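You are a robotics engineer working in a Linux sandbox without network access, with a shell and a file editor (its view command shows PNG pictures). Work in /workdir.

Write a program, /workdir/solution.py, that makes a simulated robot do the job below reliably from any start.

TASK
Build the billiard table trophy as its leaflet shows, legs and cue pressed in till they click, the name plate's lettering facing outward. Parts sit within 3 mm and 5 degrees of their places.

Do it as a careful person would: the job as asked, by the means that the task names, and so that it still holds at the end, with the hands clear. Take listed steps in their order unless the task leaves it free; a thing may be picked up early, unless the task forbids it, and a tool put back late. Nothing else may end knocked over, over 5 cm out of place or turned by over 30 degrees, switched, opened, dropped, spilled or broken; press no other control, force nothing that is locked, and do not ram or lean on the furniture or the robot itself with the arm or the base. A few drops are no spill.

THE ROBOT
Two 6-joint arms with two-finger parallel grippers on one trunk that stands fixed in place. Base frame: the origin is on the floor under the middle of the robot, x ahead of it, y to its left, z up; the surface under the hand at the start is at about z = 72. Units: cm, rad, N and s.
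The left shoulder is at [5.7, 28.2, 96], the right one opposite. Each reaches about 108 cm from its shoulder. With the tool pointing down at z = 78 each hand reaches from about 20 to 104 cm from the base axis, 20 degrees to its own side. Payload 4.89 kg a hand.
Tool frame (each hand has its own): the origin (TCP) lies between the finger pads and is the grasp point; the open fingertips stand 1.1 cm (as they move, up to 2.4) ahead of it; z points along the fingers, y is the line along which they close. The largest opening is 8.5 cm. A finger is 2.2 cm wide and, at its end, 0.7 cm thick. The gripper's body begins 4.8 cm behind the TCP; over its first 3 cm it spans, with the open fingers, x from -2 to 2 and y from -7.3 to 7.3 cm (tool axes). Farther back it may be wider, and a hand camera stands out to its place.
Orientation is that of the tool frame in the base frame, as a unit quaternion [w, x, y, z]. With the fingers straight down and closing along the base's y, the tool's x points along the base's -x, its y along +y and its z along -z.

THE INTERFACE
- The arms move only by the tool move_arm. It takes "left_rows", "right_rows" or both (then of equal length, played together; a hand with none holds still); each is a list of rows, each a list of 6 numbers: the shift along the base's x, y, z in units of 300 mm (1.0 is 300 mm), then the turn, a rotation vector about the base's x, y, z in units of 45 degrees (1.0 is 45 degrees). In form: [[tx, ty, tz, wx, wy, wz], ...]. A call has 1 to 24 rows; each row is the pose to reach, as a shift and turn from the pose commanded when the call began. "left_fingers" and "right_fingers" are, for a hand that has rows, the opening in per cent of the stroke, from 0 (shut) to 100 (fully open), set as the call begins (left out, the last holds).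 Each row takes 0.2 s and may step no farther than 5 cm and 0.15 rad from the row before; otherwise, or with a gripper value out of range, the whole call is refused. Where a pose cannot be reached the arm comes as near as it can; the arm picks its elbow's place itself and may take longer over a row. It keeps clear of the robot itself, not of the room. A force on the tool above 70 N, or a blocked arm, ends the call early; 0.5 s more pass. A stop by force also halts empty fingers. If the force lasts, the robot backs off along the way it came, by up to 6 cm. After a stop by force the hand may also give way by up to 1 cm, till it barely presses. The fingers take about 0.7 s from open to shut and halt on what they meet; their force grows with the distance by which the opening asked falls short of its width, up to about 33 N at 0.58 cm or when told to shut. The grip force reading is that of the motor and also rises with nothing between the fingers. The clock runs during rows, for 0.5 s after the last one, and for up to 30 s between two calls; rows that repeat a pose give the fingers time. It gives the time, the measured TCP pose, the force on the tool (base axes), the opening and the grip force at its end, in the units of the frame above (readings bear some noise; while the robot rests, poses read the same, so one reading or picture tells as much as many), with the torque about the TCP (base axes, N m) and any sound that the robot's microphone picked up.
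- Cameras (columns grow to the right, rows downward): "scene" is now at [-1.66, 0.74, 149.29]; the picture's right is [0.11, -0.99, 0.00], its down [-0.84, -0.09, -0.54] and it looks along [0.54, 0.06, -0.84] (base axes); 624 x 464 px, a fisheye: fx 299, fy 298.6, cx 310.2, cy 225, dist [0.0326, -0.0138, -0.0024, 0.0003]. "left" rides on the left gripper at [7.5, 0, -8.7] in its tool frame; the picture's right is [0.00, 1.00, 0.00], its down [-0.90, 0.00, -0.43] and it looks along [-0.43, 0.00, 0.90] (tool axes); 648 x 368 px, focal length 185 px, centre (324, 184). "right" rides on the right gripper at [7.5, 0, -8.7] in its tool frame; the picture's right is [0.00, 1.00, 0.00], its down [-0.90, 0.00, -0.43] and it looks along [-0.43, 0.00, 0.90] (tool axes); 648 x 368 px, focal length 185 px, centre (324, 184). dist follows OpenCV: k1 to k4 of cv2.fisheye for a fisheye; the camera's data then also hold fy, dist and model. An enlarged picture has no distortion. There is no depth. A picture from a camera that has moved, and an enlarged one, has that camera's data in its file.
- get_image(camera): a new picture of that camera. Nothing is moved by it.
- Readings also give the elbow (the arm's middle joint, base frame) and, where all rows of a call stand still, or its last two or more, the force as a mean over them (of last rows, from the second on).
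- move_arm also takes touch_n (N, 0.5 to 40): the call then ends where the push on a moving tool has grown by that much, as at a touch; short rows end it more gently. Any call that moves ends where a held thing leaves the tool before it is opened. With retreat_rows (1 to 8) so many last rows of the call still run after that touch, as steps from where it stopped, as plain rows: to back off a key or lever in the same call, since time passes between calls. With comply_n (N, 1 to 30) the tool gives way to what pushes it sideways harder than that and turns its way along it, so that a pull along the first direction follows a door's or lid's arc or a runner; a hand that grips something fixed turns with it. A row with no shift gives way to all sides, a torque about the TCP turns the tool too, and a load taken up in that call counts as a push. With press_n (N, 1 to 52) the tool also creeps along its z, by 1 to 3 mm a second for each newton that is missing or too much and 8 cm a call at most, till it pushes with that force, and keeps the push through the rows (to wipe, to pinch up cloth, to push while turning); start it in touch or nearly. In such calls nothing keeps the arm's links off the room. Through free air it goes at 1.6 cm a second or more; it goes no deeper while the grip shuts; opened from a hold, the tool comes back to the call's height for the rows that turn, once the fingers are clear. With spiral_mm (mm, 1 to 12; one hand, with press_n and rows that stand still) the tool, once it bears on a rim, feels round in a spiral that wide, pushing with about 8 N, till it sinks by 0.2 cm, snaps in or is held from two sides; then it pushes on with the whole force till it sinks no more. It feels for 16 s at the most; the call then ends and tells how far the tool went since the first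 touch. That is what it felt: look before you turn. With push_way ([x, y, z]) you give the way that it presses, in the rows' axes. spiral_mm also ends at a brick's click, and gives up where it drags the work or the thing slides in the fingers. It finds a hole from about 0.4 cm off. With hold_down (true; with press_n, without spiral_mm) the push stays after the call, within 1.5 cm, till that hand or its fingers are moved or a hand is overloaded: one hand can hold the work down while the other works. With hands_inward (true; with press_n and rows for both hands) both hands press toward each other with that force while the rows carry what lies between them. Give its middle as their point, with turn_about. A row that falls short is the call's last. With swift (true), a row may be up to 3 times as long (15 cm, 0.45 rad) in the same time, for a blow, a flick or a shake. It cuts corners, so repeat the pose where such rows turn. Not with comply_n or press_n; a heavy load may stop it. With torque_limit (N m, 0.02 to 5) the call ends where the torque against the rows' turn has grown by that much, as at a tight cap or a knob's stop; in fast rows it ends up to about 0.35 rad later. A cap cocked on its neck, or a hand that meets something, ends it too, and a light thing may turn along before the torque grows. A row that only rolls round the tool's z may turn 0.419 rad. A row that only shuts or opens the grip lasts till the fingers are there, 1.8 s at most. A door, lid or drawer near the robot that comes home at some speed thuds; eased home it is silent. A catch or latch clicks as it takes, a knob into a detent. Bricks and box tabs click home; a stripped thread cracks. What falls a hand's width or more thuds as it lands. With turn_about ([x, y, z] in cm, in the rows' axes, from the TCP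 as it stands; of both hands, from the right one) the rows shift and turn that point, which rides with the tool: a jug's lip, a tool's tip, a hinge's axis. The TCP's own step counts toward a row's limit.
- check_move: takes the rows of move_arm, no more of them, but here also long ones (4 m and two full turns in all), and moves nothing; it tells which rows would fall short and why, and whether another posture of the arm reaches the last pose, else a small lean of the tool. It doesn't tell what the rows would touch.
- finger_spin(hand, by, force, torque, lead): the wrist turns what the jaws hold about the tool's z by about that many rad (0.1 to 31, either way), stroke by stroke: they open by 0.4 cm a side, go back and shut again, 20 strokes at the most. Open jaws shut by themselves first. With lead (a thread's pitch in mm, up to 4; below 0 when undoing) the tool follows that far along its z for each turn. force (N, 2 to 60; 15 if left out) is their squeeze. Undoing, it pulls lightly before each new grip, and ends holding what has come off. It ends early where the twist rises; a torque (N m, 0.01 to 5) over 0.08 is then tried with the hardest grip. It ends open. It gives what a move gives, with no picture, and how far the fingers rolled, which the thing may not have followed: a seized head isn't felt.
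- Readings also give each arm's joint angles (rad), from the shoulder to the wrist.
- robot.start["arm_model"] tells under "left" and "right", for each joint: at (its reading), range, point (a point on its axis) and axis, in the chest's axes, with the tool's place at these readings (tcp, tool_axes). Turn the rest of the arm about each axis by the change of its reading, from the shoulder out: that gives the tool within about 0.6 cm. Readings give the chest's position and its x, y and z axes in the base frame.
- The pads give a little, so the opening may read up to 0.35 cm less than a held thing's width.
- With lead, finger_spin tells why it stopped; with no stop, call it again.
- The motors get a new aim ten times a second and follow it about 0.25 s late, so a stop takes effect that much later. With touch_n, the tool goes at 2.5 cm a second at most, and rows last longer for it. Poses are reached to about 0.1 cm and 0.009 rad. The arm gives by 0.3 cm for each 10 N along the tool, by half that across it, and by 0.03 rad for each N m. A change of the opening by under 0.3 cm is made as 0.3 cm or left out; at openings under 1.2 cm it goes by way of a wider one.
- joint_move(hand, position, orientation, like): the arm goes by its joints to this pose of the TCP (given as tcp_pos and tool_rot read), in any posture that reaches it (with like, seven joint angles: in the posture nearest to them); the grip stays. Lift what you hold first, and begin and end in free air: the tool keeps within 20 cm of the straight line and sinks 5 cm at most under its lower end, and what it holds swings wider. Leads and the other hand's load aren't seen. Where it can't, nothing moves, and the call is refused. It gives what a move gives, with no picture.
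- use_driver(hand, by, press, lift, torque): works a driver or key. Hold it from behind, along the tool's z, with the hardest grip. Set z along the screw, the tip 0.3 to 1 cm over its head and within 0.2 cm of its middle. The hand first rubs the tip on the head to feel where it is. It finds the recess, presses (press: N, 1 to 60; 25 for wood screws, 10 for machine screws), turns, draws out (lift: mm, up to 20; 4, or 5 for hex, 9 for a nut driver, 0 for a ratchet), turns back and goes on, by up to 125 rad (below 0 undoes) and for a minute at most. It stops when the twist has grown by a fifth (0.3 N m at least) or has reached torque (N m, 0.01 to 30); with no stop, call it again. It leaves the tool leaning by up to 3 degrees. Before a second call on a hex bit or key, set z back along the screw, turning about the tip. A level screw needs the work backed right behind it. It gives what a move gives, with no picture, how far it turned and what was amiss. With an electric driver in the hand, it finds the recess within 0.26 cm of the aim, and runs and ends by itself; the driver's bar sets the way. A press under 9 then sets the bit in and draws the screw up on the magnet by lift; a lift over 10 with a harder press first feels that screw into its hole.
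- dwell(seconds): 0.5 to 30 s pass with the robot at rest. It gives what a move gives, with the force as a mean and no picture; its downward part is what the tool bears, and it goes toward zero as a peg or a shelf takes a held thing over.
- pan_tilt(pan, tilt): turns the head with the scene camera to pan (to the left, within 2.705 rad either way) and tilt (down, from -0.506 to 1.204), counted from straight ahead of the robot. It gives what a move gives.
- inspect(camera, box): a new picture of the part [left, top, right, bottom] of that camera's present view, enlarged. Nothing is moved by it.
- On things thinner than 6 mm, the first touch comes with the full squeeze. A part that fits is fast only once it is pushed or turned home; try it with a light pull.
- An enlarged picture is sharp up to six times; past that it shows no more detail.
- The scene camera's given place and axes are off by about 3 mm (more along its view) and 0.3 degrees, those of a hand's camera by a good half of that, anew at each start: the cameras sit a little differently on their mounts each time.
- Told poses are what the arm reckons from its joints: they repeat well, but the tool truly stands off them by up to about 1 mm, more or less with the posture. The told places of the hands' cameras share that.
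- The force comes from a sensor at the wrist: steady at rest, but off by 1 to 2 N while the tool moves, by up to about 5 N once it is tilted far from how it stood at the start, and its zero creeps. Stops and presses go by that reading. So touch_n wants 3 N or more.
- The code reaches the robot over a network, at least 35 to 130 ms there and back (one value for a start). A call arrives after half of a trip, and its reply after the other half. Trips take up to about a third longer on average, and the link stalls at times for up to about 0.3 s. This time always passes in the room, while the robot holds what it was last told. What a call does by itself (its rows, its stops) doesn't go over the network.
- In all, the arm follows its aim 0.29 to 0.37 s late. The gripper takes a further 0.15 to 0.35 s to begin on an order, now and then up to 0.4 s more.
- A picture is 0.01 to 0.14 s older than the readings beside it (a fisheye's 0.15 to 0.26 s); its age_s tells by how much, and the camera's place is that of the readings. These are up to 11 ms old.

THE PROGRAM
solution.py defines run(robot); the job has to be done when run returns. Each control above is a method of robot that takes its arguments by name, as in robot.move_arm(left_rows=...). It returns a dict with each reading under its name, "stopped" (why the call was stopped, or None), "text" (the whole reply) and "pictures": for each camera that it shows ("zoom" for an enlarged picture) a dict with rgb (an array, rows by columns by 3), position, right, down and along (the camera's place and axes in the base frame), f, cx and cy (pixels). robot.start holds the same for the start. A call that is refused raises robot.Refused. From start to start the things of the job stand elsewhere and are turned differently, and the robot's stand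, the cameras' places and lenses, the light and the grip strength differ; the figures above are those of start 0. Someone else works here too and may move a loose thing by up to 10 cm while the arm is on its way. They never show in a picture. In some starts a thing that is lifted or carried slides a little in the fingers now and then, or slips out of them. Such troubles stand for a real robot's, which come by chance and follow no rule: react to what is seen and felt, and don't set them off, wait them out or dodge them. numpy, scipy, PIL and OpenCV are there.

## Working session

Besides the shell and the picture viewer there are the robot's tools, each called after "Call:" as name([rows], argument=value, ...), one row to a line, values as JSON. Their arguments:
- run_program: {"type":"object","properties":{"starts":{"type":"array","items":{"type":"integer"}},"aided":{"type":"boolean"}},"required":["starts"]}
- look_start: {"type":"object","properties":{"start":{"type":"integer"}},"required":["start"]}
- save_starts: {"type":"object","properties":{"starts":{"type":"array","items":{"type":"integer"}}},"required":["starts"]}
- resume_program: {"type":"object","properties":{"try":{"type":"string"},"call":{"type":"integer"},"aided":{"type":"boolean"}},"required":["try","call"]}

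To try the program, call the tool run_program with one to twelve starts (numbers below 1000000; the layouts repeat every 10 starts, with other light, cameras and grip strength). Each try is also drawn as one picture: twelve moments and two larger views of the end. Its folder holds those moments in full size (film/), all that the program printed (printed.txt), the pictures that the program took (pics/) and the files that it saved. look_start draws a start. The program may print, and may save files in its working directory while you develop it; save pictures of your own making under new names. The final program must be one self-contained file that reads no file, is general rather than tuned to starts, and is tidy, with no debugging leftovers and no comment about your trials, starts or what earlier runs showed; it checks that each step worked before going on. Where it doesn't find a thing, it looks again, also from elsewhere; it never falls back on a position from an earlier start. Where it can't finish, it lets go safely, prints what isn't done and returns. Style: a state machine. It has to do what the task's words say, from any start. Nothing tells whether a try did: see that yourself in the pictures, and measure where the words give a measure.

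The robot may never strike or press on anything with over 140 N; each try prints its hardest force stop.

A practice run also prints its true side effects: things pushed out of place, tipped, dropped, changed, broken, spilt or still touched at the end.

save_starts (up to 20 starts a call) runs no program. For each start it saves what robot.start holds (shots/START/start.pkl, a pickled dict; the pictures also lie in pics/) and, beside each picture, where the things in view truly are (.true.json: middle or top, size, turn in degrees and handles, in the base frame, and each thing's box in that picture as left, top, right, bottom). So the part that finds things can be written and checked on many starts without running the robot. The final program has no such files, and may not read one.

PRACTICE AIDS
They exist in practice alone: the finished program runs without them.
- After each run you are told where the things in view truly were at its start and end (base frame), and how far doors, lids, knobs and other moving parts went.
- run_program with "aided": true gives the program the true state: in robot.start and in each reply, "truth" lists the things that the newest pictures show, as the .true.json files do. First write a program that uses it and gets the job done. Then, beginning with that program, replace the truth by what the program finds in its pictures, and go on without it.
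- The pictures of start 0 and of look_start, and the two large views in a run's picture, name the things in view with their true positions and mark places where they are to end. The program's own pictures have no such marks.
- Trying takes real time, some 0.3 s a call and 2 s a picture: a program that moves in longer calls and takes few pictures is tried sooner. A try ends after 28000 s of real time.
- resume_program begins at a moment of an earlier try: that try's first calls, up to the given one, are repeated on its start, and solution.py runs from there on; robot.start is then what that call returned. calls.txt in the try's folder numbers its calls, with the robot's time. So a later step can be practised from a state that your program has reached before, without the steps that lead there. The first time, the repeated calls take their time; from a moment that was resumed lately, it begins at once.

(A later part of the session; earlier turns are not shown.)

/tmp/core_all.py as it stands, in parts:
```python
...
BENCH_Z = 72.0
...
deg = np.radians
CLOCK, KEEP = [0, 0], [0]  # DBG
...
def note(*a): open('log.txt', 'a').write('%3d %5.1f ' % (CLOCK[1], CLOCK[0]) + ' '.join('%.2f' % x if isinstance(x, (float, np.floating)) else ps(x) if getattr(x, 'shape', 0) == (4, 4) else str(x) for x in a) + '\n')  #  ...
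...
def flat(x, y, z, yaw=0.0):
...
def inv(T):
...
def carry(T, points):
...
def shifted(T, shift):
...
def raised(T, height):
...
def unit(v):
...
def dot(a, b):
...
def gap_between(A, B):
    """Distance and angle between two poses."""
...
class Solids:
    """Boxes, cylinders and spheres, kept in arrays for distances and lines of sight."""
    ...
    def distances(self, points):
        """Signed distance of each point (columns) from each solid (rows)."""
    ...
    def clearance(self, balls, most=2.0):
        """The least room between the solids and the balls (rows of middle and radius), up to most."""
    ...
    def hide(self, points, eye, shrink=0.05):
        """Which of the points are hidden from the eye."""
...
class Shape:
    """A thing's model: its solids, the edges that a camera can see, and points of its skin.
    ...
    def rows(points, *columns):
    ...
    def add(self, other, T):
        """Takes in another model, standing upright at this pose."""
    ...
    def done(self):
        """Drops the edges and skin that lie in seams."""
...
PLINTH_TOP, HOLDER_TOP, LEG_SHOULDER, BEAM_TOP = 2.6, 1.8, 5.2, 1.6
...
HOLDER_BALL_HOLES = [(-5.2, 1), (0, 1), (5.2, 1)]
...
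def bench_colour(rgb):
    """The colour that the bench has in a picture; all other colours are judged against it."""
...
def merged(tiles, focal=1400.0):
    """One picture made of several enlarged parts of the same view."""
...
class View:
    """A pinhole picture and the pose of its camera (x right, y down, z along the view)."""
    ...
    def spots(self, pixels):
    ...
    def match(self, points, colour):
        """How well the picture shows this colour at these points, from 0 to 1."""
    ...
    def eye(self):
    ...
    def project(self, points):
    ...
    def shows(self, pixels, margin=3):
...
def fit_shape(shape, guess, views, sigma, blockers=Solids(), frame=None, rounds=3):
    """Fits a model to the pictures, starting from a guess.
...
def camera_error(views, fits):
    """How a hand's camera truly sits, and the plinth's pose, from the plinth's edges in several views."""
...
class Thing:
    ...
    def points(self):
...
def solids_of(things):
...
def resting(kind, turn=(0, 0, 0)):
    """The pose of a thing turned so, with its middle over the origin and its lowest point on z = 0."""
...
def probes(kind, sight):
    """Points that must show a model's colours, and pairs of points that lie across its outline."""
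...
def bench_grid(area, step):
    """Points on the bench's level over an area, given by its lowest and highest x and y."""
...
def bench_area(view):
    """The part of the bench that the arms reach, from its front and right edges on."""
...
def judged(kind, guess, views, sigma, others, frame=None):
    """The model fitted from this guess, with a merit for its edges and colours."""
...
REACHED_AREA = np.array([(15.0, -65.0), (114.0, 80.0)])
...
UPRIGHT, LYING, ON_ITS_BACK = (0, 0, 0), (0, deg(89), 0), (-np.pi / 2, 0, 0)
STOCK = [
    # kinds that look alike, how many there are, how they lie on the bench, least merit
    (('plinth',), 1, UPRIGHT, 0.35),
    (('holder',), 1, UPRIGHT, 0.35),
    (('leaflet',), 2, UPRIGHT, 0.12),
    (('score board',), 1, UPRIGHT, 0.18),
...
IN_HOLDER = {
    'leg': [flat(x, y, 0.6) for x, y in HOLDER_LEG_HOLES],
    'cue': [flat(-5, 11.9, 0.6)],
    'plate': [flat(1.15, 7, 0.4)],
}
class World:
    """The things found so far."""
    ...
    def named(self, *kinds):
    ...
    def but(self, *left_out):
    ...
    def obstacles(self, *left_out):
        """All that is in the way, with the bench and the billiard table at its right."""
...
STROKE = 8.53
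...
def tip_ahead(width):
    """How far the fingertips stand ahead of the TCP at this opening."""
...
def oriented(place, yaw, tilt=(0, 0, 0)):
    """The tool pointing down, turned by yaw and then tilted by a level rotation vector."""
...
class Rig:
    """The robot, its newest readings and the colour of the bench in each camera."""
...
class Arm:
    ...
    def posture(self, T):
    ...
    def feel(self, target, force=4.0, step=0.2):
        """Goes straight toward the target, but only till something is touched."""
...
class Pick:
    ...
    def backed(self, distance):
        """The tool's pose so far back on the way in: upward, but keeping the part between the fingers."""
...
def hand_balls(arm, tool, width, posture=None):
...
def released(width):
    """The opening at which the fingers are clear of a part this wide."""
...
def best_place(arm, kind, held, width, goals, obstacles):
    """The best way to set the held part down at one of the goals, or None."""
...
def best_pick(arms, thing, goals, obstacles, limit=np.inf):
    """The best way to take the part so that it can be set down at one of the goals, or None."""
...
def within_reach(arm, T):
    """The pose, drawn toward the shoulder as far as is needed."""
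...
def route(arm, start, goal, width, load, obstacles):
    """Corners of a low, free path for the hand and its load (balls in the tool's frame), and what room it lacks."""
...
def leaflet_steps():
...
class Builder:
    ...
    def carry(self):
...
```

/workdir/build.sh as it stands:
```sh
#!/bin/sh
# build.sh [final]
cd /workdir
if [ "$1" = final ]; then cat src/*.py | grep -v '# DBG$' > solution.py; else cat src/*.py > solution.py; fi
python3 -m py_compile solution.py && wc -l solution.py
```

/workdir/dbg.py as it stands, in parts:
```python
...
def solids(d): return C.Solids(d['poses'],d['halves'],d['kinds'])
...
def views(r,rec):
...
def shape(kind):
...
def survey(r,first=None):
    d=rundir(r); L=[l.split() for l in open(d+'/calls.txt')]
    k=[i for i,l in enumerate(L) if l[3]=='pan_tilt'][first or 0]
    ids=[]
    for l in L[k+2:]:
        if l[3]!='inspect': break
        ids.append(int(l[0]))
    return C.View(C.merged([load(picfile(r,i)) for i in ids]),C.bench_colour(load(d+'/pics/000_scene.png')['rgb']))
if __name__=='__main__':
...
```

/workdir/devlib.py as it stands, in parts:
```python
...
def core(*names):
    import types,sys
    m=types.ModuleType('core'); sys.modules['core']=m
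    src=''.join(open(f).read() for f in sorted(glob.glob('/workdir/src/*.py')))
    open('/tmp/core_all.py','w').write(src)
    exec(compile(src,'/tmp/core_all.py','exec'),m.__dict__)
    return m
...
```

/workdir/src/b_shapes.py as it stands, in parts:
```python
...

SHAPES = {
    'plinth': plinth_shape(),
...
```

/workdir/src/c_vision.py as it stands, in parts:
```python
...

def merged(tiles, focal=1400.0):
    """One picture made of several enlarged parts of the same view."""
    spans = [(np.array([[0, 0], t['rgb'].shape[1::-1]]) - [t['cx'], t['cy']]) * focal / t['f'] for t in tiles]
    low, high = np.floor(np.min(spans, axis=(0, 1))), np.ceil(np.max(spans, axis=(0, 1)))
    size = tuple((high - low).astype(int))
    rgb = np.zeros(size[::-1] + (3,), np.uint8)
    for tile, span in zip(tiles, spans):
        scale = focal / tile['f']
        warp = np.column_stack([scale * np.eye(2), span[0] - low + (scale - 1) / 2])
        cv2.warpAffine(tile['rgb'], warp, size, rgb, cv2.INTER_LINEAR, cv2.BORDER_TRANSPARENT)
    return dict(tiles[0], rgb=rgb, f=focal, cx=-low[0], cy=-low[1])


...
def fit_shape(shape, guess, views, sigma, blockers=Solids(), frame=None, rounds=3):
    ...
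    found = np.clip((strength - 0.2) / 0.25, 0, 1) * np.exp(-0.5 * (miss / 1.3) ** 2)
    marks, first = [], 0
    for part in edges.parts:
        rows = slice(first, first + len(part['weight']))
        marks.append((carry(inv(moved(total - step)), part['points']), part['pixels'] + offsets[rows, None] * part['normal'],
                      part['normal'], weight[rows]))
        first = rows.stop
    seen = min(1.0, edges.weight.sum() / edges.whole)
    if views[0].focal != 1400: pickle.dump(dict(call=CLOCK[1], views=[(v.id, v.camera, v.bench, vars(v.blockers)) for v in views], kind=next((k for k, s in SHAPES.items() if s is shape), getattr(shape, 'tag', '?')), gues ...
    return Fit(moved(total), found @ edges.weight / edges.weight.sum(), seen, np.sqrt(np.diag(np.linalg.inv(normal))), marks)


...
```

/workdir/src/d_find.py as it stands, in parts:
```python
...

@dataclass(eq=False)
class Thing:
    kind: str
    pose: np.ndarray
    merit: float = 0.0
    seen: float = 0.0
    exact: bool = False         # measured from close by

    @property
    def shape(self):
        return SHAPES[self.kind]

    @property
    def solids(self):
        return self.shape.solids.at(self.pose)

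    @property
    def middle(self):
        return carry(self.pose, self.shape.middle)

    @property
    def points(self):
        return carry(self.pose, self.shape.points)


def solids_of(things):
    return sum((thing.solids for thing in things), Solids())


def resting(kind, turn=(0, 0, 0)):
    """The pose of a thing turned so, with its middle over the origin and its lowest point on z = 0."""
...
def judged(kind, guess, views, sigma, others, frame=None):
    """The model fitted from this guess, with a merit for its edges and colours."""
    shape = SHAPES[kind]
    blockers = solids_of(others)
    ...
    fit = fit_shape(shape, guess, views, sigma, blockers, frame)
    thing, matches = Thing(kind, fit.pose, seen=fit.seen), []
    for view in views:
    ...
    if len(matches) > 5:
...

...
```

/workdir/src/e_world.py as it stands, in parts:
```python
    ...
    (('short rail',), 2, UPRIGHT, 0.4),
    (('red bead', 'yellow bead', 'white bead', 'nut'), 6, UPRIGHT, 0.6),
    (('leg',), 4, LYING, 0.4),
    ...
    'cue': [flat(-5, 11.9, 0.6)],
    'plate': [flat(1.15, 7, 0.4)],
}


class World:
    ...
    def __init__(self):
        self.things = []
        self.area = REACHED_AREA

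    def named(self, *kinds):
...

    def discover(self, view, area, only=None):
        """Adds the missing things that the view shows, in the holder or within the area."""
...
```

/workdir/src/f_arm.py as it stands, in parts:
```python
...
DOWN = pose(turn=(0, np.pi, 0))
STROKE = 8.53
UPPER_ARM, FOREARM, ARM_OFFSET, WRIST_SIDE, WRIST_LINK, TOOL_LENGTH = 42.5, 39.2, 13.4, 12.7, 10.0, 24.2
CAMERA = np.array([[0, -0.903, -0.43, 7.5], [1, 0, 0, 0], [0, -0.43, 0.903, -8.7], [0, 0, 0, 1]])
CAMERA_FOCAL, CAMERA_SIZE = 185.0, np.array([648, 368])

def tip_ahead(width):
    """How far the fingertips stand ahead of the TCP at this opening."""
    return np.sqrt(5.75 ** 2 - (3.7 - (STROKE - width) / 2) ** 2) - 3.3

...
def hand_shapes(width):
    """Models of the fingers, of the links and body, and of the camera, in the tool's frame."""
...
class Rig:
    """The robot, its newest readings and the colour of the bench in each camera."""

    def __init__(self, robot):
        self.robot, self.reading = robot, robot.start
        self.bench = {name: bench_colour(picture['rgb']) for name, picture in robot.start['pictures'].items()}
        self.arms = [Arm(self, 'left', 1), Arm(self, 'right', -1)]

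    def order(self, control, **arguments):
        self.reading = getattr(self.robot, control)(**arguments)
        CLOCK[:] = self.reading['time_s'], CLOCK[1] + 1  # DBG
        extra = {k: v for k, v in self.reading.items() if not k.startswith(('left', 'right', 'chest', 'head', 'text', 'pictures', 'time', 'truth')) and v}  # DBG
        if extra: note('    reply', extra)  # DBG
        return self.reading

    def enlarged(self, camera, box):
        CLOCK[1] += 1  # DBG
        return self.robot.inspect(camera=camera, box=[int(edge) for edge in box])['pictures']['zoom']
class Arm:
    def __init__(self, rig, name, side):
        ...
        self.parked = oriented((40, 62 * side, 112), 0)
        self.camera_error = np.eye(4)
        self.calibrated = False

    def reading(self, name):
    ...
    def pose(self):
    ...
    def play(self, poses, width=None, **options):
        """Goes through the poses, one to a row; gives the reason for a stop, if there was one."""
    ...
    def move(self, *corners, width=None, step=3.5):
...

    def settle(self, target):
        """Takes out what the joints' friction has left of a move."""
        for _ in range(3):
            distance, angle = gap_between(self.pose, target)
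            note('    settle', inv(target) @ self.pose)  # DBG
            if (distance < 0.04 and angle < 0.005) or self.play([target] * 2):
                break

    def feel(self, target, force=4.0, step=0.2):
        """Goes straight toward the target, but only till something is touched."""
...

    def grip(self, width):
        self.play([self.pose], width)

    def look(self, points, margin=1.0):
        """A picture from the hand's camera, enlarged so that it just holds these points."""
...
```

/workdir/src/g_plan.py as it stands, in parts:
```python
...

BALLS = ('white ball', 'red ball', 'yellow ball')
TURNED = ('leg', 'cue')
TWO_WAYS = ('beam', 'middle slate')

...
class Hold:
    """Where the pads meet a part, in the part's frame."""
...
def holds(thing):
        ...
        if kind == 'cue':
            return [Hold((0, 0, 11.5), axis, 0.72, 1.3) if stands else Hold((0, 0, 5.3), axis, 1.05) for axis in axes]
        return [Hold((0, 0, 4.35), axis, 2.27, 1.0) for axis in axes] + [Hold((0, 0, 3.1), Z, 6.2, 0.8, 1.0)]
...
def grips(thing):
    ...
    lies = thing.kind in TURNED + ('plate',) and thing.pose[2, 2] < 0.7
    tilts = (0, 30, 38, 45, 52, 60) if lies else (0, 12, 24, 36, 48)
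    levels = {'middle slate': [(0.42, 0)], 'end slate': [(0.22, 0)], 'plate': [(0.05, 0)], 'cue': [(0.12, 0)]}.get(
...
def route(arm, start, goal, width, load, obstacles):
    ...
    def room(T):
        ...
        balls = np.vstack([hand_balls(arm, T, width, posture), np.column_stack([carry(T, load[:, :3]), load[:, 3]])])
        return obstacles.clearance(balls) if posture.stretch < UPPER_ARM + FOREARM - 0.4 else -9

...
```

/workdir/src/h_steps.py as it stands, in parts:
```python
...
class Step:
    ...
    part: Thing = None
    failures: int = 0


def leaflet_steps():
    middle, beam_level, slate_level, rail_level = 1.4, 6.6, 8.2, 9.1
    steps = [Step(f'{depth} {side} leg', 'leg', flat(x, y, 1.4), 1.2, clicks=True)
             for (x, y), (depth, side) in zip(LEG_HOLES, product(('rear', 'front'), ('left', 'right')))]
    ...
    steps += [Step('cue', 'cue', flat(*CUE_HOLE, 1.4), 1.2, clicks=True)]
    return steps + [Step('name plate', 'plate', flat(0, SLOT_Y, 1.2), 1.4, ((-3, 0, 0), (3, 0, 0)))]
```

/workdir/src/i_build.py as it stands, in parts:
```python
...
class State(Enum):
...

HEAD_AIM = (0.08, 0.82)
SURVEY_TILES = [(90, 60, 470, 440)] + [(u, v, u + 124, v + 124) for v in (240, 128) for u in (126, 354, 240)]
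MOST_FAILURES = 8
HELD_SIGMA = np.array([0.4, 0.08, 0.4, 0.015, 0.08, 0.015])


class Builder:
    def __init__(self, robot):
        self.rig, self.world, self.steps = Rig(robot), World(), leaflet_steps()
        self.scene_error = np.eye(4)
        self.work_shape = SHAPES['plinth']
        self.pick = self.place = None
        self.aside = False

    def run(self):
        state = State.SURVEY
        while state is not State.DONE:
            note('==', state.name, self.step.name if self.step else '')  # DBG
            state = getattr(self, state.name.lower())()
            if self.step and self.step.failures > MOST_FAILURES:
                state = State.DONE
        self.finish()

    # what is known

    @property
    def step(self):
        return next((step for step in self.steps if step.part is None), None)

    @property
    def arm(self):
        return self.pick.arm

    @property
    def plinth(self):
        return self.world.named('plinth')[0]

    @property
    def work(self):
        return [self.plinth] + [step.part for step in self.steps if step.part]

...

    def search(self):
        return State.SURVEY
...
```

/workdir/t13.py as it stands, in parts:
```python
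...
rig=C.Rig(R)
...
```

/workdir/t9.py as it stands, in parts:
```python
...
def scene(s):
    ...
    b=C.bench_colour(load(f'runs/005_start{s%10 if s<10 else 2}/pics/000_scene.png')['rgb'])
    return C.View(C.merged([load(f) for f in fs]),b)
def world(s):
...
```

```bash
cd /workdir; cat > ed.py <<'EOF'
def sub(f,a,b,n=1):
    f=f if '/' in f else [x for x in __import__('glob').glob('/workdir/src/*.py') if x.split('/')[-1].startswith(f)][0]
    s=open(f).read(); assert s.count(a)>=1,(f,a); assert n!=1 or s.count(a)==1,('many',f,a); open(f,'w').write(s.replace(a,b))
def between(f,a,b,new):
    """replaces from the start of a up to the start of b"""
    f=f if '/' in f else [x for x in __import__('glob').glob('/workdir/src/*.py') if x.split('/')[-1].startswith(f)][0]
    s=open(f).read(); assert s.count(a)==1,(f,a,s.count(a)); i=s.index(a); j=s.index(b,i+1) if b else len(s); open(f,'w').write(s[:i]+new+s[j:])
EOF
python3 - <<'EOF'
from ed import *
between('d','    thing, matches = Thing','def search','''    thing, matches, shares = Thing(kind, fit.pose), [], []
    for view in views:
        skin, colours = probes(kind, tuple(np.rint(3 * unit(view.eye - thing.middle) @ fit.pose[:3, :3])))[:2]
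        skin = carry(fit.pose, skin)
        shown = view.shows(view.project(skin)) & ~(blockers + view.blockers).hide(skin + 0.2 * unit(view.eye - skin), view.eye)
        matches += list(view.match(skin[shown], colours[shown]))
        shares.append(shown.mean())
    thing.seen = min(fit.seen, 1.2 * max(shares))
    if len(matches) > 5:
        thing.merit = fit.quality ** 1.5 * np.mean(matches) * min(1.0, 0.2 + 1.5 * thing.seen)
    return thing


def overlaps(thing, others):
    """Whether the thing would be in a place where another one is."""
    near = solids_of(other for other in others if other is not thing).near(thing.middle, thing.shape.size)
    if not len(near.kinds):
        return False
    core = thing.middle + 0.5 * (thing.points - thing.middle)
    return np.mean(near.distances(core).min(0) < -0.05) > 0.1 or np.mean(near.distances(thing.points).min(0) < -0.5) > 0.05


''')
sub('e',"(('red bead', 'yellow bead', 'white bead', 'nut'), 6, UPRIGHT, 0.6)","(('red bead', 'yellow bead', 'white bead', 'nut'), 9, UPRIGHT, 0.55)")
sub('e',"""    'plate': [flat(1.15, 7, 0.4)],
}""","""    'plate': [flat(1.15, 7, 0.4)],
    **{kind: [flat(x, y, HOLDER_TOP + 0.85) for x, y in HOLDER_BALL_HOLES] for kind in BALLS},
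}""")
sub('g',"""BALLS = ('white ball', 'red ball', 'yellow ball')
TURNED = ('leg', 'cue')
""","")
sub('b',"""SHAPES = {""","""BALLS = ('white ball', 'red ball', 'yellow ball')
TURNED = ('leg', 'cue')
SHAPES = {""")
sub('g',"Hold((0, 0, 11.5), axis, 0.72, 1.3) if stands","Hold((0, 0, 9.0), axis, 0.85, 1.3) if stands")
sub('g',"tilts = (0, 30, 38, 45, 52, 60) if lies else (0, 12, 24, 36, 48)","tilts = (0, 30, 38, 45, 52, 60) if lies else (0,) if thing.kind == 'cue' else (0, 12, 24, 36, 48)")
sub('g',"        return obstacles.clearance(balls) if","        return min(obstacles.clearance(balls), (balls[:, 2] - balls[:, 3]).min() - BENCH_Z - 2.4) if")
between('f','    def order(self','    def enlarged','''    def order(self, control, **arguments):
        self.reading = getattr(self.robot, control)(**arguments)
        self.snaps += 'snap' in self.reading.get('heard', '')
        CLOCK[:] = self.reading['time_s'], CLOCK[1] + 1  # DBG
        if self.reading.get('heard'): note('    HEARD', self.reading['heard'])  # DBG
        if self.reading['stopped'] and 'as much as was asked' not in self.reading['stopped']: note('    STOP', self.reading['stopped'][:110])  # DBG
        return self.reading

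''')
sub('f',"        self.arms = [Arm(self, 'left', 1), Arm(self, 'right', -1)]\n","        self.arms = [Arm(self, 'left', 1), Arm(self, 'right', -1)]\n        self.snaps = 0\n")
between('f','    def settle(self','    def feel','''    def settle(self, target):
        """Takes out what the joints' friction has left of a move."""
        for _ in range(3):
            distance, angle = gap_between(self.pose, target)
            if distance + 4 * angle < 0.06 or self.play(self.between(self.pose, target, distance / 2 + 1e-6, 1)[:1] * 2):
                break

''')
between('f','    def look(self',None,'''    def look(self, points, margin=1.0, tiles=1):
        """A view from the hand's camera that just holds these points, made of tiles x tiles enlarged pictures."""
        first = self.first_view
        seen = carry(inv(self.pose @ self.mount), points)
        depth = np.maximum(seen[:, 2:], 3)
        pixels = first.centre + first.focal * seen[:, :2] / depth
        spans = np.clip([pixels - first.focal * margin / depth, pixels + first.focal * margin / depth], 0, first.size)
        low, high = spans.min((0, 1)), spans.max((0, 1))
        size = first.size * max(1 / 6, *((high - low) / first.size))
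        corner = np.clip((low + high - size) / 2, 0, first.size - size)
        corners = [corner + size * cell / tiles for cell in product(range(tiles), repeat=2)]
        pictures = [self.rig.enlarged(self.name, [*np.floor(c), *np.minimum(np.ceil(c + size / tiles) + 1, first.size)]) for c in corners]
        fingers, body, _ = hand_shapes(round(self.width, 1))
        hand = fingers.solids + body.solids
        hand = Solids(self.pose @ hand.poses, hand.halves + 0.08, hand.kinds)
        return View(merged(pictures, pictures[0]['f']) if tiles > 1 else pictures[0], first.bench, self.camera_error, hand)


''')
sub('f',"        self.camera_error = np.eye(4)\n","""        picture = rig.robot.start['pictures'][name]
        self.first_view = View(picture, bench_colour(picture['rgb']))
        self.mount = inv(self.pose) @ self.first_view.told
        self.camera_error = np.eye(4)
""")
sub('f',"""        self.bench = {name: bench_colour(picture['rgb']) for name, picture in robot.start['pictures'].items()}
""","")
sub('f','''"""The robot, its newest readings and the colour of the bench in each camera."""''','''"""The robot, its newest readings and a count of the snaps that it has heard."""''')
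between('f','CAMERA = np.array','\n\ndef tip_ahead','')
sub('c',"def merged(tiles, focal=1400.0):","def merged(tiles, focal):")
sub('c',"if views[0].focal != 1400: pickle","if views[0].focal != 1400 and len(sigma) and sigma[3] > .004 or getattr(shape, 'tag', 0) != 0 and 0: pickle") if 0 else None
sub('h',"    failures: int = 0\n","    failures: int = 0\n    snapped: bool = False\n")
EOF
sed -i 's/C.merged(\[load(f) for f in fs\])/C.merged([load(f) for f in fs],1400)/' t9.py; sed -i 's/for i in ids\]),C.bench/for i in ids],1400),C.bench/' dbg.py; tail -c 300 src/f_arm.py | cat -A | tail -4; head -c 200 src/g_plan.py
```

```text
        hand = Solids(self.pose @ hand.poses, hand.halves + 0.08, hand.kinds)$
        return View(merged(pictures, pictures[0]['f']) if tiles > 1 else pictures[0], first.bench, self.camera_error, hand)$
$
$
# ---------------------------------------------------------------------------- grips and paths

TWO_WAYS = ('beam', 'middle slate')


@dataclass
class Hold:
    """Where the pads meet a part, in the p
```

```bash
cd /workdir; python3 - <<'EOF'
from ed import *
sub('f','''    def grip(self, width):''','''    def push(self, force):
        """Pushes down ever harder, till something snaps or the force is there, and eases off again."""
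        snaps, zero = self.rig.snaps, self.reading('ft_force')[2]
        for _ in range(10):
            missing = force - self.reading('ft_force')[2] + zero
            note('    push', self.pose[2, 3], force - missing, self.width)  # DBG
            if self.rig.snaps > snaps or missing < 2 or self.move(raised(self.pose, -min(missing / STIFFNESS, 0.5)), step=0.1):
                break
        self.move(raised(self.pose, (self.reading('ft_force')[2] - zero) / STIFFNESS), step=0.3)

    def grip(self, width):''')
sub('f','STROKE = 8.53\n','STROKE = 8.53\nSTIFFNESS = 33.0        # N for each cm that the arm gives along the tool\n')
sub('e','''        self.area = REACHED_AREA
''','''        self.refuted = []
        self.area = REACHED_AREA
''')
between('e','    def discover',None,'''    def forget_moved(self, view, *left_out):
        """Drops the things that the view shows to be gone."""
        for thing in self.but(*left_out):
            found = judged(thing.kind, thing.pose, [view], [0.3, 0.3, 0.1, 0.01, 0.01, 0.02], self.but(thing))
            if found.seen > 0.6 and found.merit < 0.3 * thing.merit:
                note('  gone', thing.kind, thing.pose, found.merit)  # DBG
                self.things.remove(thing)

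    def discover(self, view, area, only=None):
        """Adds the missing things that the view shows, in the holder or within the area; gives the doubtful ones."""
        doubtful = []
        for kinds, count, turn, least in STOCK:
            missing = count - len(self.named(*kinds))
            if missing <= 0 or (only and not set(kinds) & set(only)):
                continue
            found = [judged(kinds[0], holder.pose @ seat, [view], [0.2, 0.2, 0.05, 0.01, 0.01, 0.01], self.things)
                     for holder in self.named('holder') for seat in IN_HOLDER.get(kinds[0], [])]
            found = [thing for thing in found if thing.merit > 0.3]
            for thing in found + search(kinds, turn, view, area, self.things, 4 * missing + 16):
                others = self.but(*self.named('holder')) if thing in found else self.things
                refuted = any(old.kind == thing.kind and np.linalg.norm(old.middle - thing.middle) < 1.5 for old in self.refuted)
                if thing.merit > 0.1 and len(self.named(*kinds)) < count and not overlaps(thing, others):
                    sure = (thing.merit > least or thing in found) and (only or not refuted)
                    (self.things if sure else doubtful).append(thing)
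                    if only or not sure: note('  found' if sure else '  doubt', thing.kind, thing.pose, thing.merit)  # DBG
        return doubtful


''')
between('h','@dataclass(eq=False)','def leaflet_steps','''@dataclass(eq=False)
class Step:
    """One part of the trophy: its place on the plinth, and how far above that it starts to engage."""
    name: str
    kind: str
    seat: np.ndarray
    entry: float
    marks: tuple = ((0, 0, 0),)     # points of the part that must meet the work
    play: float = 0.15              # how far beside its place the part still finds its way in
    part: Thing = None
    snapped: bool = False
    failures: int = 0

    def misfit(self, T, goal):
        """How far the marks of a part at this pose are from their places."""
        return carry(T, self.marks) - carry(goal, self.marks)


@lru_cache(maxsize=1)
def assembly(*steps):
    """The model of the plinth with these steps done."""
    shape = Shape().add(SHAPES['plinth'], np.eye(4))
    for step in steps:
        if step.kind not in BALLS:
            shape.add(SHAPES[step.kind], step.seat)
    shape.tag = len(steps) - 1  # DBG
    return shape.done()


''')
sub('h',", 1.2, clicks=True)",", 1.2)",0)
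sub('h',"((-3, 0, 0), (3, 0, 0)))]","((-3, 0, 0), (3, 0, 0)), 0.045)]")
between('i','HEAD_AIM =',None,'''HEAD_AIM = (0.08, 0.82)
SURVEY_TILES = [(90, 60, 470, 440)] + [(u, v, u + 124, v + 124) for v in (240, 128) for u in (126, 354, 240)]
MOST_FAILURES = 8
GRIP_STORIES = [
    # how far a held part may have moved along and about the tool's axes, and how much that is favoured
    ([0.05, 0.1, 0.05, 0.015, 0.008, 0.015], 1.15),
    ([0.5, 0.1, 0.5, 0.015, 0.01, 0.015], 1.07),
    ([0.7, 0.1, 0.7, 0.03, 0.15, 0.03], 1.0),
]
TRIES = [(0, 0), (0, 0), (1, 0), (-1, 0), (2, 0), (-2, 0), (0, 1), (0, -1), (3, 0), (-3, 0)]


class Builder:
    """The state machine: each state is a method that does its work and names the next state."""

    def __init__(self, robot):
        self.rig, self.world, self.steps = Rig(robot), World(), leaflet_steps()
        self.scene, self.scene_error = None, np.eye(4)
        self.spots = []                     # where to look for a missing part
        self.pick = self.place = None
        self.aside = False                  # the part in hand goes to a spare place
        self.tries = 0

    def run(self):
        state = State.SURVEY
        while state is not State.DONE:
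            note('==', state.name, self.step.name if self.step and state is State.CHOOSE else '')  # DBG
            state = getattr(self, state.name.lower())()
            if self.step and self.step.failures > MOST_FAILURES:
                state = State.DONE
        self.finish()

    # ---- what is known

    @property
    def step(self):
        return next((step for step in self.steps if step.part is None), None)

    @property
    def arm(self):
        return self.pick.arm

    @property
    def plinth(self):
        return self.world.named('plinth')[0]

    @property
    def work(self):
        return self.world.named('plinth') + [step.part for step in self.steps if step.part]

    @property
    def goal(self):
        return self.plinth.pose @ self.step.seat

    @property
    def entry(self):
        return 0 if self.aside else self.step.entry

    @property
    def holding(self):
        return self.pick is not None and self.arm.width > 0.2 and self.arm.reading('grasp_force') > 8

    def loose(self, *kinds):
        kinds = kinds or {step.kind for step in self.steps}
        return [thing for thing in self.world.named(*kinds) if thing not in self.work]

    def failed(self, why, state):
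        print(f'{self.step.name}: {why}')
        note('!!', why)  # DBG
        self.step.failures += 1
        return state

    def missed(self, thing, why):
        """Strikes out a thing that is not where it should be, and has it searched for round there."""
        self.world.things.remove(thing)
        self.spots = [thing.middle]
        return self.failed(why, State.SEARCH)

    def lost(self):
        self.pick.thing.pose = self.arm.pose @ self.pick.held
        self.arm.move(within_reach(self.arm, raised(self.arm.pose, 3)))
        return self.missed(self.pick.thing, 'slipped out of the fingers')

    # ---- measuring

    def move_work(self, plinth_pose):
        change = plinth_pose @ inv(self.plinth.pose)
        for thing in self.work:
            thing.pose = change @ thing.pose
        if self.place and not self.aside:
            self.place.goal = change @ self.place.goal

    def measure_work(self, views, slack=0.3):
        shape = assembly(*[step for step in self.steps if step.part])
        sigma = [slack, slack, 0.08, 0.003, 0.003, slack / 20]
        fit = fit_shape(shape, self.plinth.pose, views, sigma, solids_of(self.world.but(*self.work)))
        note('  work q', fit.quality, 'moved', (inv(self.plinth.pose) @ fit.pose))  # DBG
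        if fit.quality > 0.4:
            self.move_work(fit.pose)
        return fit.quality > 0.4

    def measure_held(self):
        """Brings the held part's pose in the hand up to date; gives the view if it showed the part."""
        pick, tool, thing = self.pick, self.arm.pose, self.pick.thing
        thing.pose = tool @ pick.held
        frame = tool @ pose((0, 0, tip_ahead(pick.width) - 0.6))
        view = self.arm.look(thing.points, 1.5)
        fits = [judged(thing.kind, thing.pose, [view], sigma, self.world.but(thing), frame) for sigma, _ in GRIP_STORIES]
        found = fits[np.argmax([fit.merit * favour for fit, (_, favour) in zip(fits, GRIP_STORIES)])]
        note('  held', fits.index(found), np.array([f.merit for f in fits]), inv(frame) @ found.pose @ inv(thing.pose) @ frame)  # DBG
        if found.merit < 0.15:
            return None
        thing.pose, pick.held = found.pose, inv(tool) @ found.pose
        return view

    # ---- ways through the air

    def travel(self, arm, goal, width=None):
        """Takes the hand to the goal, the other one having made room; gives the reason for a stop."""
        for other in self.rig.arms:
            if other is not arm and gap_between(other.pose, other.parked)[0] > 2:
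                self.follow(other, other.parked)
        return self.follow(arm, goal, width)

    def follow(self, arm, goal, width=None):
        load = self.pick.thing if self.holding and arm is self.arm else None
        balls = Shape.rows(carry(self.pick.held, load.shape.points[::3]), [0]) if load else np.zeros((0, 4))
        corners, lack = route(arm, arm.pose, goal, max(arm.width, width or 0), balls, self.world.obstacles(load))
        if lack > 0.05: note('  route', len(corners), 'top', max(c[2, 3] for c in corners), 'lack', lack, goal)  # DBG
        return arm.move(*corners, width=width)

    def lookout(self, arm, tool, width):
        """The tool's pose, raised till the hand is well clear."""
        obstacles = self.world.obstacles()
        for height in range(25):
            T = within_reach(arm, raised(tool, height))
            if obstacles.clearance(hand_balls(arm, T, width)) > 1.2:
                break
        return T

    def view_from_above(self, arm, spot, height, spin=0, tilt=0):
        """Takes the open hand to where its camera looks down on the spot."""
        yaw = deg(spin) - arm.posture(oriented(spot, 0)).spin
        tool = oriented(spot, yaw) @ pose(turn=(0, deg(tilt), 0)) @ pose((-2, 0, -height))
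        return self.travel(arm, self.lookout(arm, tool, STROKE), STROKE)

    # ---- planning

    def cheapest(self, parts, goals, arms=None, *left_out):
        """The best pick of any of the parts, for the goals or, with none given, for a spare place."""
        best = None
        for part in parts:
            obstacles = self.world.obstacles(part, *left_out)
            best = best_pick(arms or self.rig.arms, part, goals or self.spare_places(part), obstacles,
                             best.cost if best else np.inf) or best
        return best

    def clearing(self, parts):
        """A pick that frees one of the parts: of a loose thing in its way, or of itself."""
        for part in parts:
            for other in self.loose():
                close = other is not part and other.kind not in ('cue', 'plate') and other.solids.distances(part.points).min() < 3
                pick = close and self.cheapest([part], [self.goal], None, other) and self.cheapest([other], None)
                if pick:
                    return pick
        return self.cheapest(parts, None)

    def spare_places(self, thing):
        """Poses in which the thing can wait: a ball in a hole of the holder, all else on a free part of the bench."""
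        others = solids_of(self.world.but(thing, *self.world.named('holder')))
        seats = [holder.pose @ seat for holder in self.world.named('holder') for seat in IN_HOLDER[BALLS[0]]]
        seats = [seat for seat in seats if thing.kind in BALLS and others.distances(seat[None, :3, 3]).min() > 2.5]
        places = bench_grid([self.world.area[0] + 12, (80, 45)], 4.0).reshape(-1, 3)
        room = solids_of(self.world.but(thing)).distances(places + Z).min(0)
        fitness = np.minimum(room, thing.shape.size + 7) - 0.04 * np.linalg.norm(places - thing.middle, axis=1)
        rest = resting(thing.kind, LYING if thing.kind in TURNED else UPRIGHT)
        return seats or [flat(*places[fitness.argmax()], yaw) @ rest for yaw in np.arange(8) * deg(45)]

    # ---- the states

    def survey(self):
        for arm in self.rig.arms:
            if self.world.things:
                self.follow(arm, arm.parked)
            else:
                arm.move(raised(arm.pose, arm.parked[2, 3] - arm.pose[2, 3]), arm.parked)
        self.rig.order('pan_tilt', pan=HEAD_AIM[0], tilt=HEAD_AIM[1])
        self.rig.order('dwell', seconds=0.5)
        tiles = [self.rig.enlarged('scene', box) for box in SURVEY_TILES]
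        bench = bench_colour(self.rig.robot.start['pictures']['scene']['rgb'])
        self.scene = View(merged(tiles, 1400), bench, self.scene_error)
        if not self.world.things:
            self.world.area = bench_area(self.scene)
        self.world.forget_moved(self.scene, *self.work)
        known = list(self.world.things)  # DBG
        doubtful = self.world.discover(self.scene, self.world.area)
        note('  ', ' '.join('%s(%.0f %.0f %.0f)%.0f' % (t.kind[:2] + t.kind[-1], *t.middle, 100 * t.merit) for t in self.world.but(*known)))  # DBG
        pickle.dump((self.world.area, [(t.kind, t.pose, t.merit) for t in self.world.things]), open('world%d.pkl' % CLOCK[1], 'wb'))  # DBG
        KEEP[0] = 1  # DBG
        sweep = bench_grid([self.world.area[0] + 10, (98, 58)], 22).reshape(-1, 3)
        self.spots = [thing.middle for thing in doubtful if thing.kind == self.step.kind][:4] + list(sweep)
        if not self.world.named('plinth'):
            return self.failed('the plinth is not to be seen', State.SURVEY)
        return State.CHOOSE if all(arm.calibrated for arm in self.rig.arms) else State.CALIBRATE

    def calibrate(self):
        before = self.plinth.middle
        for arm in self.rig.arms:
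            views, fits = [], []
            for height, spin, tilt in ((13, -110, 0), (11, 0, 0), (9, 0, -25), (13, 110, 0)):
                self.view_from_above(arm, self.plinth.middle, height, spin, tilt)
                view = arm.look(self.plinth.points)
                fit = fit_shape(SHAPES['plinth'], self.plinth.pose, [view], [0.6, 0.6, 0.3, 0.006, 0.006, 0.02],
                                solids_of(self.world.but(self.plinth)))
                if fit.quality > 0.4:
                    views.append(view)
                    fits.append(fit)
            if len(fits) < 3 or max(gap_between(fit.pose, fits[-1].pose)[0] for fit in fits) > 1.2:
                self.world.things.remove(self.plinth)
                return self.failed('the plinth has moved', State.SURVEY)
            arm.camera_error, self.plinth.pose = camera_error(views, fits)
            arm.calibrated = self.plinth.exact = True
            note('  camera', arm.name, arm.camera_error, self.plinth.pose, np.array([f.quality for f in fits]))  # DBG
        shift = pose((self.plinth.middle - before) * [1, 1, 0])
        self.scene_error = inv(self.scene.told) @ shift @ self.scene.camera
        for thing in self.world.but(self.plinth):
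            thing.pose = shift @ thing.pose
        return State.CHOOSE

    def choose(self):
        if self.step is None:
            return State.REVIEW
        self.place, self.aside = None, False
        parts = self.loose(self.step.kind)
        if not parts:
            return State.SEARCH if self.spots else self.failed('not found', State.SURVEY)
        self.pick = self.cheapest(parts, [self.goal])
        if self.pick is None:
            self.aside = True
            self.pick = self.clearing(parts)
        if self.pick is None:
            self.spots = [part.middle for part in parts]
            return self.failed('no free grip', State.SEARCH)
        note('  pick', self.arm.name, self.pick.thing.kind, self.pick.tool, 'cost', self.pick.cost, 'ASIDE' * self.aside)  # DBG
        return State.APPROACH

    def search(self):
        spot = self.spots.pop(0) * [1, 1, 0] + BENCH_Z * Z
        arm = min(self.rig.arms, key=lambda arm: np.linalg.norm(arm.shoulder - spot))
        self.view_from_above(arm, spot, 14)
        area = spot[:2] + [[-13], [13]]
        view = arm.look(bench_grid(area, 13).reshape(-1, 3), tiles=3)
        KEEP[0] = 0  # DBG
        self.world.discover(view, area, {step.kind for step in self.steps if step.part is None})
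        KEEP[0] = 1  # DBG
        return State.CHOOSE

    def approach(self):
        pick, arm, thing = self.pick, self.arm, self.pick.thing
        if self.travel(arm, self.lookout(arm, pick.backed(6), pick.opening), pick.opening):
            return self.failed('stopped on the way', State.SURVEY)
        views = [arm.look(thing.points, 1.5), arm.look(thing.points, 8)]
        for other in [thing] + self.world.but(thing, *self.work):
            if other.solids.distances(thing.points).min() < 6 and other.shape.size < 16:
                sigma = np.array([0.5, 0.5, 0.25, 0.02, 0.02, 0.6 / other.shape.size])
                found = judged(other.kind, other.pose, views[:1] if other is thing else views, sigma, self.world.but(other))
                note('  near', other.kind, found.pose, 'merit', found.merit, 'seen', found.seen, 'moved', found.middle - other.middle)  # DBG
                if found.merit > 0.35:
                    other.pose, other.exact = found.pose, True
                elif other is thing:
                    self.world.refuted.append(thing)
                    return self.missed(thing, 'not where it was')
        self.pick = self.cheapest([thing], None if self.aside else [self.goal], [arm])
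        if self.pick is None:
            return State.CHOOSE
        note('  pick', self.pick.tool, 'cost', self.pick.cost, 'open', self.pick.opening)  # DBG
        return State.GRASP

    def grasp(self):
        pick, arm = self.pick, self.arm
        if not (self.travel(arm, pick.backed(4.5), pick.opening) or arm.feel(pick.backed(1.5), step=0.4)):
            arm.settle(pick.backed(1.5))
            arm.feel(pick.tool)
        note('  down', inv(pick.tool) @ arm.pose)  # DBG
        if gap_between(arm.pose, pick.tool)[0] < 0.3:
            arm.grip(0)
            note('  width', arm.width, pick.width, arm.reading('grasp_force'), arm.reading('ft_force'))  # DBG
            if self.holding and abs(arm.width + 0.1 - pick.width) < 0.4:
                short = (inv(pick.tool) @ arm.pose)[:3, 3] * [1, 0, 1]
                pick.held = shifted(pick.held, -short)
                self.spots, self.tries, self.step.snapped = [], 0, False
                arm.move(raised(arm.pose, 2.5), step=0.5)
                return State.CARRY
            arm.grip(pick.opening)
        arm.move(pick.backed(2), pick.backed(4.5), step=1.0)
        return self.failed('no grip', State.APPROACH)

    def carry(self):
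        pick, arm, thing = self.pick, self.arm, self.pick.thing
        if not self.holding:
            return self.lost()
        self.measure_held()
        goals = self.spare_places(thing) if self.aside else [self.goal]
        self.place = best_place(arm, thing.kind, pick.held, arm.width, goals, self.world.obstacles(thing))
        if self.place is None:
            state = State.DONE if self.aside else State.CARRY
            self.aside = True
            return self.failed('cannot be set down as it is held', state)
        note('  place', self.place.tool(pick.held), 'drop', self.place.drop, 'cost', self.place.cost)  # DBG
        self.travel(arm, self.place.tool(pick.held, self.entry + 1.5))
        return State.ALIGN

    def gauge(self):
        """Measures the held part and, in the same view, the work."""
        view = self.measure_held()
        if self.aside:
            return view is not None
        views = [self.arm.look(np.vstack([self.pick.thing.points, self.plinth.points]), 0.5)] + [view] * (view is not None)
        return self.measure_work(views) and view is not None

    def aim(self, height):
        """The tool's pose that has the part so far above its place, or beside it after a failed try."""
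        tool = self.place.tool(self.pick.held, height)
        across = unit(tool[:3, 1] * [1, 1, 0])
        return shifted(tool, self.step.play * np.dot(TRIES[self.tries], [np.cross(Z, across), across]))

    def align(self):
        arm = self.arm
        for _ in range(3):
            if not self.holding:
                return self.lost()
            before = self.aim(self.entry + 0.5)
            self.gauge()
            target = self.aim(self.entry + 0.5)
            arm.move(raised(target, max(0, arm.pose[2, 3] - target[2, 3])), target, step=0.5)
            arm.settle(target)
            note('  aligned', self.step.misfit(arm.pose @ self.pick.held, self.place.goal).ravel())  # DBG
            if np.dot(gap_between(before, target), [1, 8]) < 0.4:
                break
        return State.INSERT

    def height_left(self):
        """How far the held part is above where it is let go."""
        T = self.arm.pose @ self.pick.held
        return (T - self.place.goal)[2, 3] - self.place.drop if self.aside else self.step.misfit(T, self.place.goal)[:, 2].max() - self.place.drop

    def insert(self):
        arm, step, drop = self.arm, self.step, self.place.drop
        clicks = step.kind in TURNED and not self.aside
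        wanted = 0.45 if clicks else 0.15
        for force in (4.0, 9.0):
            arm.feel(self.aim(drop or -0.25), force)
            note('  insert', force, 'left', self.height_left(), step.misfit(arm.pose @ self.pick.held, self.place.goal).ravel(), arm.reading('ft_force'))  # DBG
            if self.height_left() < wanted or self.aside:
                break
        if not self.holding:
            return self.lost()
        if not self.aside:
            self.gauge()
            note('  gauged', step.misfit(arm.pose @ self.pick.held, self.place.goal).ravel())  # DBG
        if self.aside or self.height_left() < wanted + 0.1:
            return State.PRESS if clicks and step.kind == 'cue' else State.RELEASE
        arm.move(raised(arm.pose, self.entry + 0.8 - self.height_left()), step=0.3)
        self.tries += 1
        if self.tries < len(TRIES):
            return State.ALIGN
        self.aside, self.tries = True, 0
        return self.failed('does not go in', State.CARRY)

    def release(self):
        pick, arm = self.pick, self.arm
        pick.thing.pose, pick.thing.exact = self.place.goal, False
        arm.grip(released(arm.width))
        arm.move(raised(arm.pose, max(4.5, pick.thing.points[:, 2].max() - arm.pose[2, 3] + 3.5)), step=0.6)
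        return State.CHOOSE if self.aside else State.CHECK

    def press(self):
        arm, step, thing, snaps = self.arm, self.step, self.pick.thing, self.rig.snaps
        if self.holding:
            arm.push(52)
            step.snapped = self.rig.snaps > snaps
            return State.RELEASE
        width, height = (0.9, LEG_SHOULDER + tip_ahead(0.9)) if step.kind == 'leg' else (2.0, thing.shape.high[2] - 4.8)
        spot, obstacles = carry(thing.pose, (0, 0, height)), self.world.obstacles(thing)
        tools = [oriented(spot, yaw) for yaw in np.arange(12) * deg(30)]
        tool = max(tools, key=lambda T: obstacles.clearance(hand_balls(arm, T, width)) - 0.2 * abs(arm.posture(T).spin))
        above = raised(tool, thing.points[:, 2].max() + tip_ahead(width) + 1.5 - tool[2, 3])
        if not self.travel(arm, above, width):
            arm.settle(above)
            arm.feel(raised(tool, -0.5))
            if abs(arm.pose[2, 3] - tool[2, 3]) < 0.6:
                arm.push(52)
            arm.move(above, step=1.0)
        step.snapped = self.rig.snaps > snaps
        return State.CHECK

    def check(self):
        step, thing, arm = self.step, self.pick.thing, self.arm
        arm.move(self.lookout(arm, raised(arm.pose, 1.5), STROKE), width=STROKE)
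        views = [arm.look(thing.points, 1.5), arm.look(np.vstack([thing.points, self.plinth.points]), 0.5)]
        self.measure_work(views)
        found = judged(thing.kind, self.goal, views[:1], [0.2, 0.2, 0.25, 0.03, 0.03, 0.02], self.world.but(thing))
        misfit = step.misfit(found.pose, self.goal)
        note('  placed', inv(self.goal) @ found.pose, 'merit', found.merit, misfit.ravel())  # DBG
        if found.merit < 0.25:
            return self.missed(thing, 'not in its place')
        thing.pose, thing.exact = found.pose, True
        if step.kind in TURNED and not step.snapped and np.abs(misfit).max() < 0.7:
            self.tries += 1
            return self.failed('no click', State.PRESS) if self.tries > 3 else State.PRESS
        if not step.snapped and np.linalg.norm(misfit, axis=1).max() > 0.25:
            return self.failed('sits badly', State.CHOOSE)
        thing.pose, step.part = self.goal, thing
        return State.CHOOSE

    def review(self):
        return State.DONE

    def finish(self):
        for arm in self.rig.arms:
            self.follow(arm, arm.parked)
        missing = [step.name for step in self.steps if step.part is None]
        print('Not done: ' + ', '.join(missing) if missing else 'The trophy is built.')


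def run(robot):
    Builder(robot).run()
''')
EOF
./build.sh; python3 t13.py 0
```

```text
1873 solution.py
0  | le l0.5 t45 | le l0.6 t45 | le l4.1 t31 | le l6.8 t46 | be l0.7 t0 | be r0.4 t0 | en l1.2 t0 | en r1.1 t12 | mi l1.5 t0 d0.6 | sh l0.7 t0 | sh r0.7 t0 | lo r0.9 t12 | lo r0.3 t0 | wh l3.6 t0 d0.6 (4s) | re l1.5 t12 d0.2 | ye l3.6 t0 d0.6 (3s) | cu l0.3 t1 | pl l0.7 t12
```

Call:
run_program(starts=[0])

```text
start 0: the program crashed; ended at 676 s after 471 calls; force stops 2, the hardest at 81 N; side effects: tr white on the floor; tr leg is still touched; pressed on work table with the arm or base; picture: runs/010_start0/film.png
truly, at the start (base frame, cm): marble trophy plinth middle [69.5, 10.7, 73.3], turned -89.0 degrees; pinned trophy beam middle [50.9, -12.8, 73.9], turned 172.0 degrees; end slate middle [85.8, 18.6, 72.4], turned -85.0 degrees; short cushion rail middle [89.7, -15.3, 72.7], turned -171.0 degrees; long cushion rail middle [83.2, -15.6, 72.7], turned -84.0 degrees; pinned trophy beam middle [51.3, -0.5, 73.9], turned 47.0 degrees; end slate middle [85.1, -0.7, 72.4], turned -91.0 degrees; short cushion rail middle [65.1, -10.2, 72.7], turned -162.0 degrees; long cushion rail middle [75.2, -16.2, 72.7], turned -108.0 degrees; middle slate middle [85.0, 9.7, 72.4], turned -90.0 degrees; white trophy ball middle [56.3, 18.4, 73.1], turned 32.0 degrees; red trophy ball middle [87.3, 47.1, 73.1], turned -170.0 degrees; yellow trophy ball middle [75.9, 29.5, 74.9], turned -114.0 degrees; brass name plate middle [79.8, 32.5, 74.3], turned -90.0 degrees; turned trophy leg middle [64.4, 42.7, 73.1], turned 62.0 degrees; turned trophy leg middle [49.3, 32.4, 73.1], turned 145.0 degrees
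truly, at the end (base frame, cm): marble trophy plinth middle [69.6, 10.7, 73.8], turned -90.0 degrees; pinned trophy beam middle [50.9, -12.8, 73.9], turned 172.0 degrees; end slate middle [85.8, 18.6, 72.4], turned -85.0 degrees; short cushion rail middle [89.7, -15.3, 72.7], turned -171.0 degrees; long cushion rail middle [83.2, -15.6, 72.7], turned -84.0 degrees; pinned trophy beam middle [51.3, -0.5, 73.9], turned 47.0 degrees; end slate middle [85.1, -0.7, 72.4], turned -91.0 degrees; short cushion rail middle [65.1, -10.2, 72.7], turned -162.0 degrees; long cushion rail middle [75.2, -16.2, 72.7], turned -108.0 degrees; middle slate middle [85.0, 9.7, 72.4], turned -90.0 degrees; white trophy ball middle [297.1, 165.7, 1.1], turned 106.0 degrees; red trophy ball middle [87.3, 47.1, 73.1], turned -170.0 degrees; yellow trophy ball middle [75.9, 29.5, 74.9], turned -114.0 degrees; brass name plate middle [79.8, 32.5, 74.3], turned -90.0 degrees; turned trophy leg middle [73.6, 18.1, 76.5], turned 138.0 degrees; turned trophy leg middle [75.3, 17.2, 77.2], turned 175.0 degrees
front left leg: not in its place
solution.py:303: RuntimeWarning: divide by zero encountered in divide
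  cosine = (r + slope * (eye[2] - z)) / np.hypot(eye[0] - x, eye[1] - y)
front left leg: not in its place
front left leg: slipped out of the fingers
front left leg: not in its place
Traceback (most recent call last):
  File "solution.py", line 1873, in run
    Builder(robot).run()
    ~~~~~~~~~~~~~~~~~~^^
  File "solution.py", line 1474, in run
    state = getattr(self, state.name.lower())()
  File "solution.py", line 1781, in align
    arm.move(raised(target, max(0, arm.pose[2, 3] - target[2, 3])), target, step=0.5)
    ~~~~~~~~^^^^^^^^^^^^^^^^^^^^^^^^^^^^^^^^^^^^^^^^^^^^^^^^^^^^^^^^^^^^^^^^^^^^^^^^^
  File "solution.py", line 1105, in move
    return self.play(poses, width)
           ~~~~~~~~~^^^^^^^^^^^^^^
  File "solution.py", line 1095, in play
    reply = self.rig.order('move_arm', **order, **options)
  File "solution.py", line 1026, in order
    self.reading = getattr(self.robot, control)(**arguments)
                   ~~~~~~~~~~~~~~~~~~~~~~~~~~~~^^^^^^^^^^^^^
Refused: row 6 steps farther than a row can; nothing moved
```

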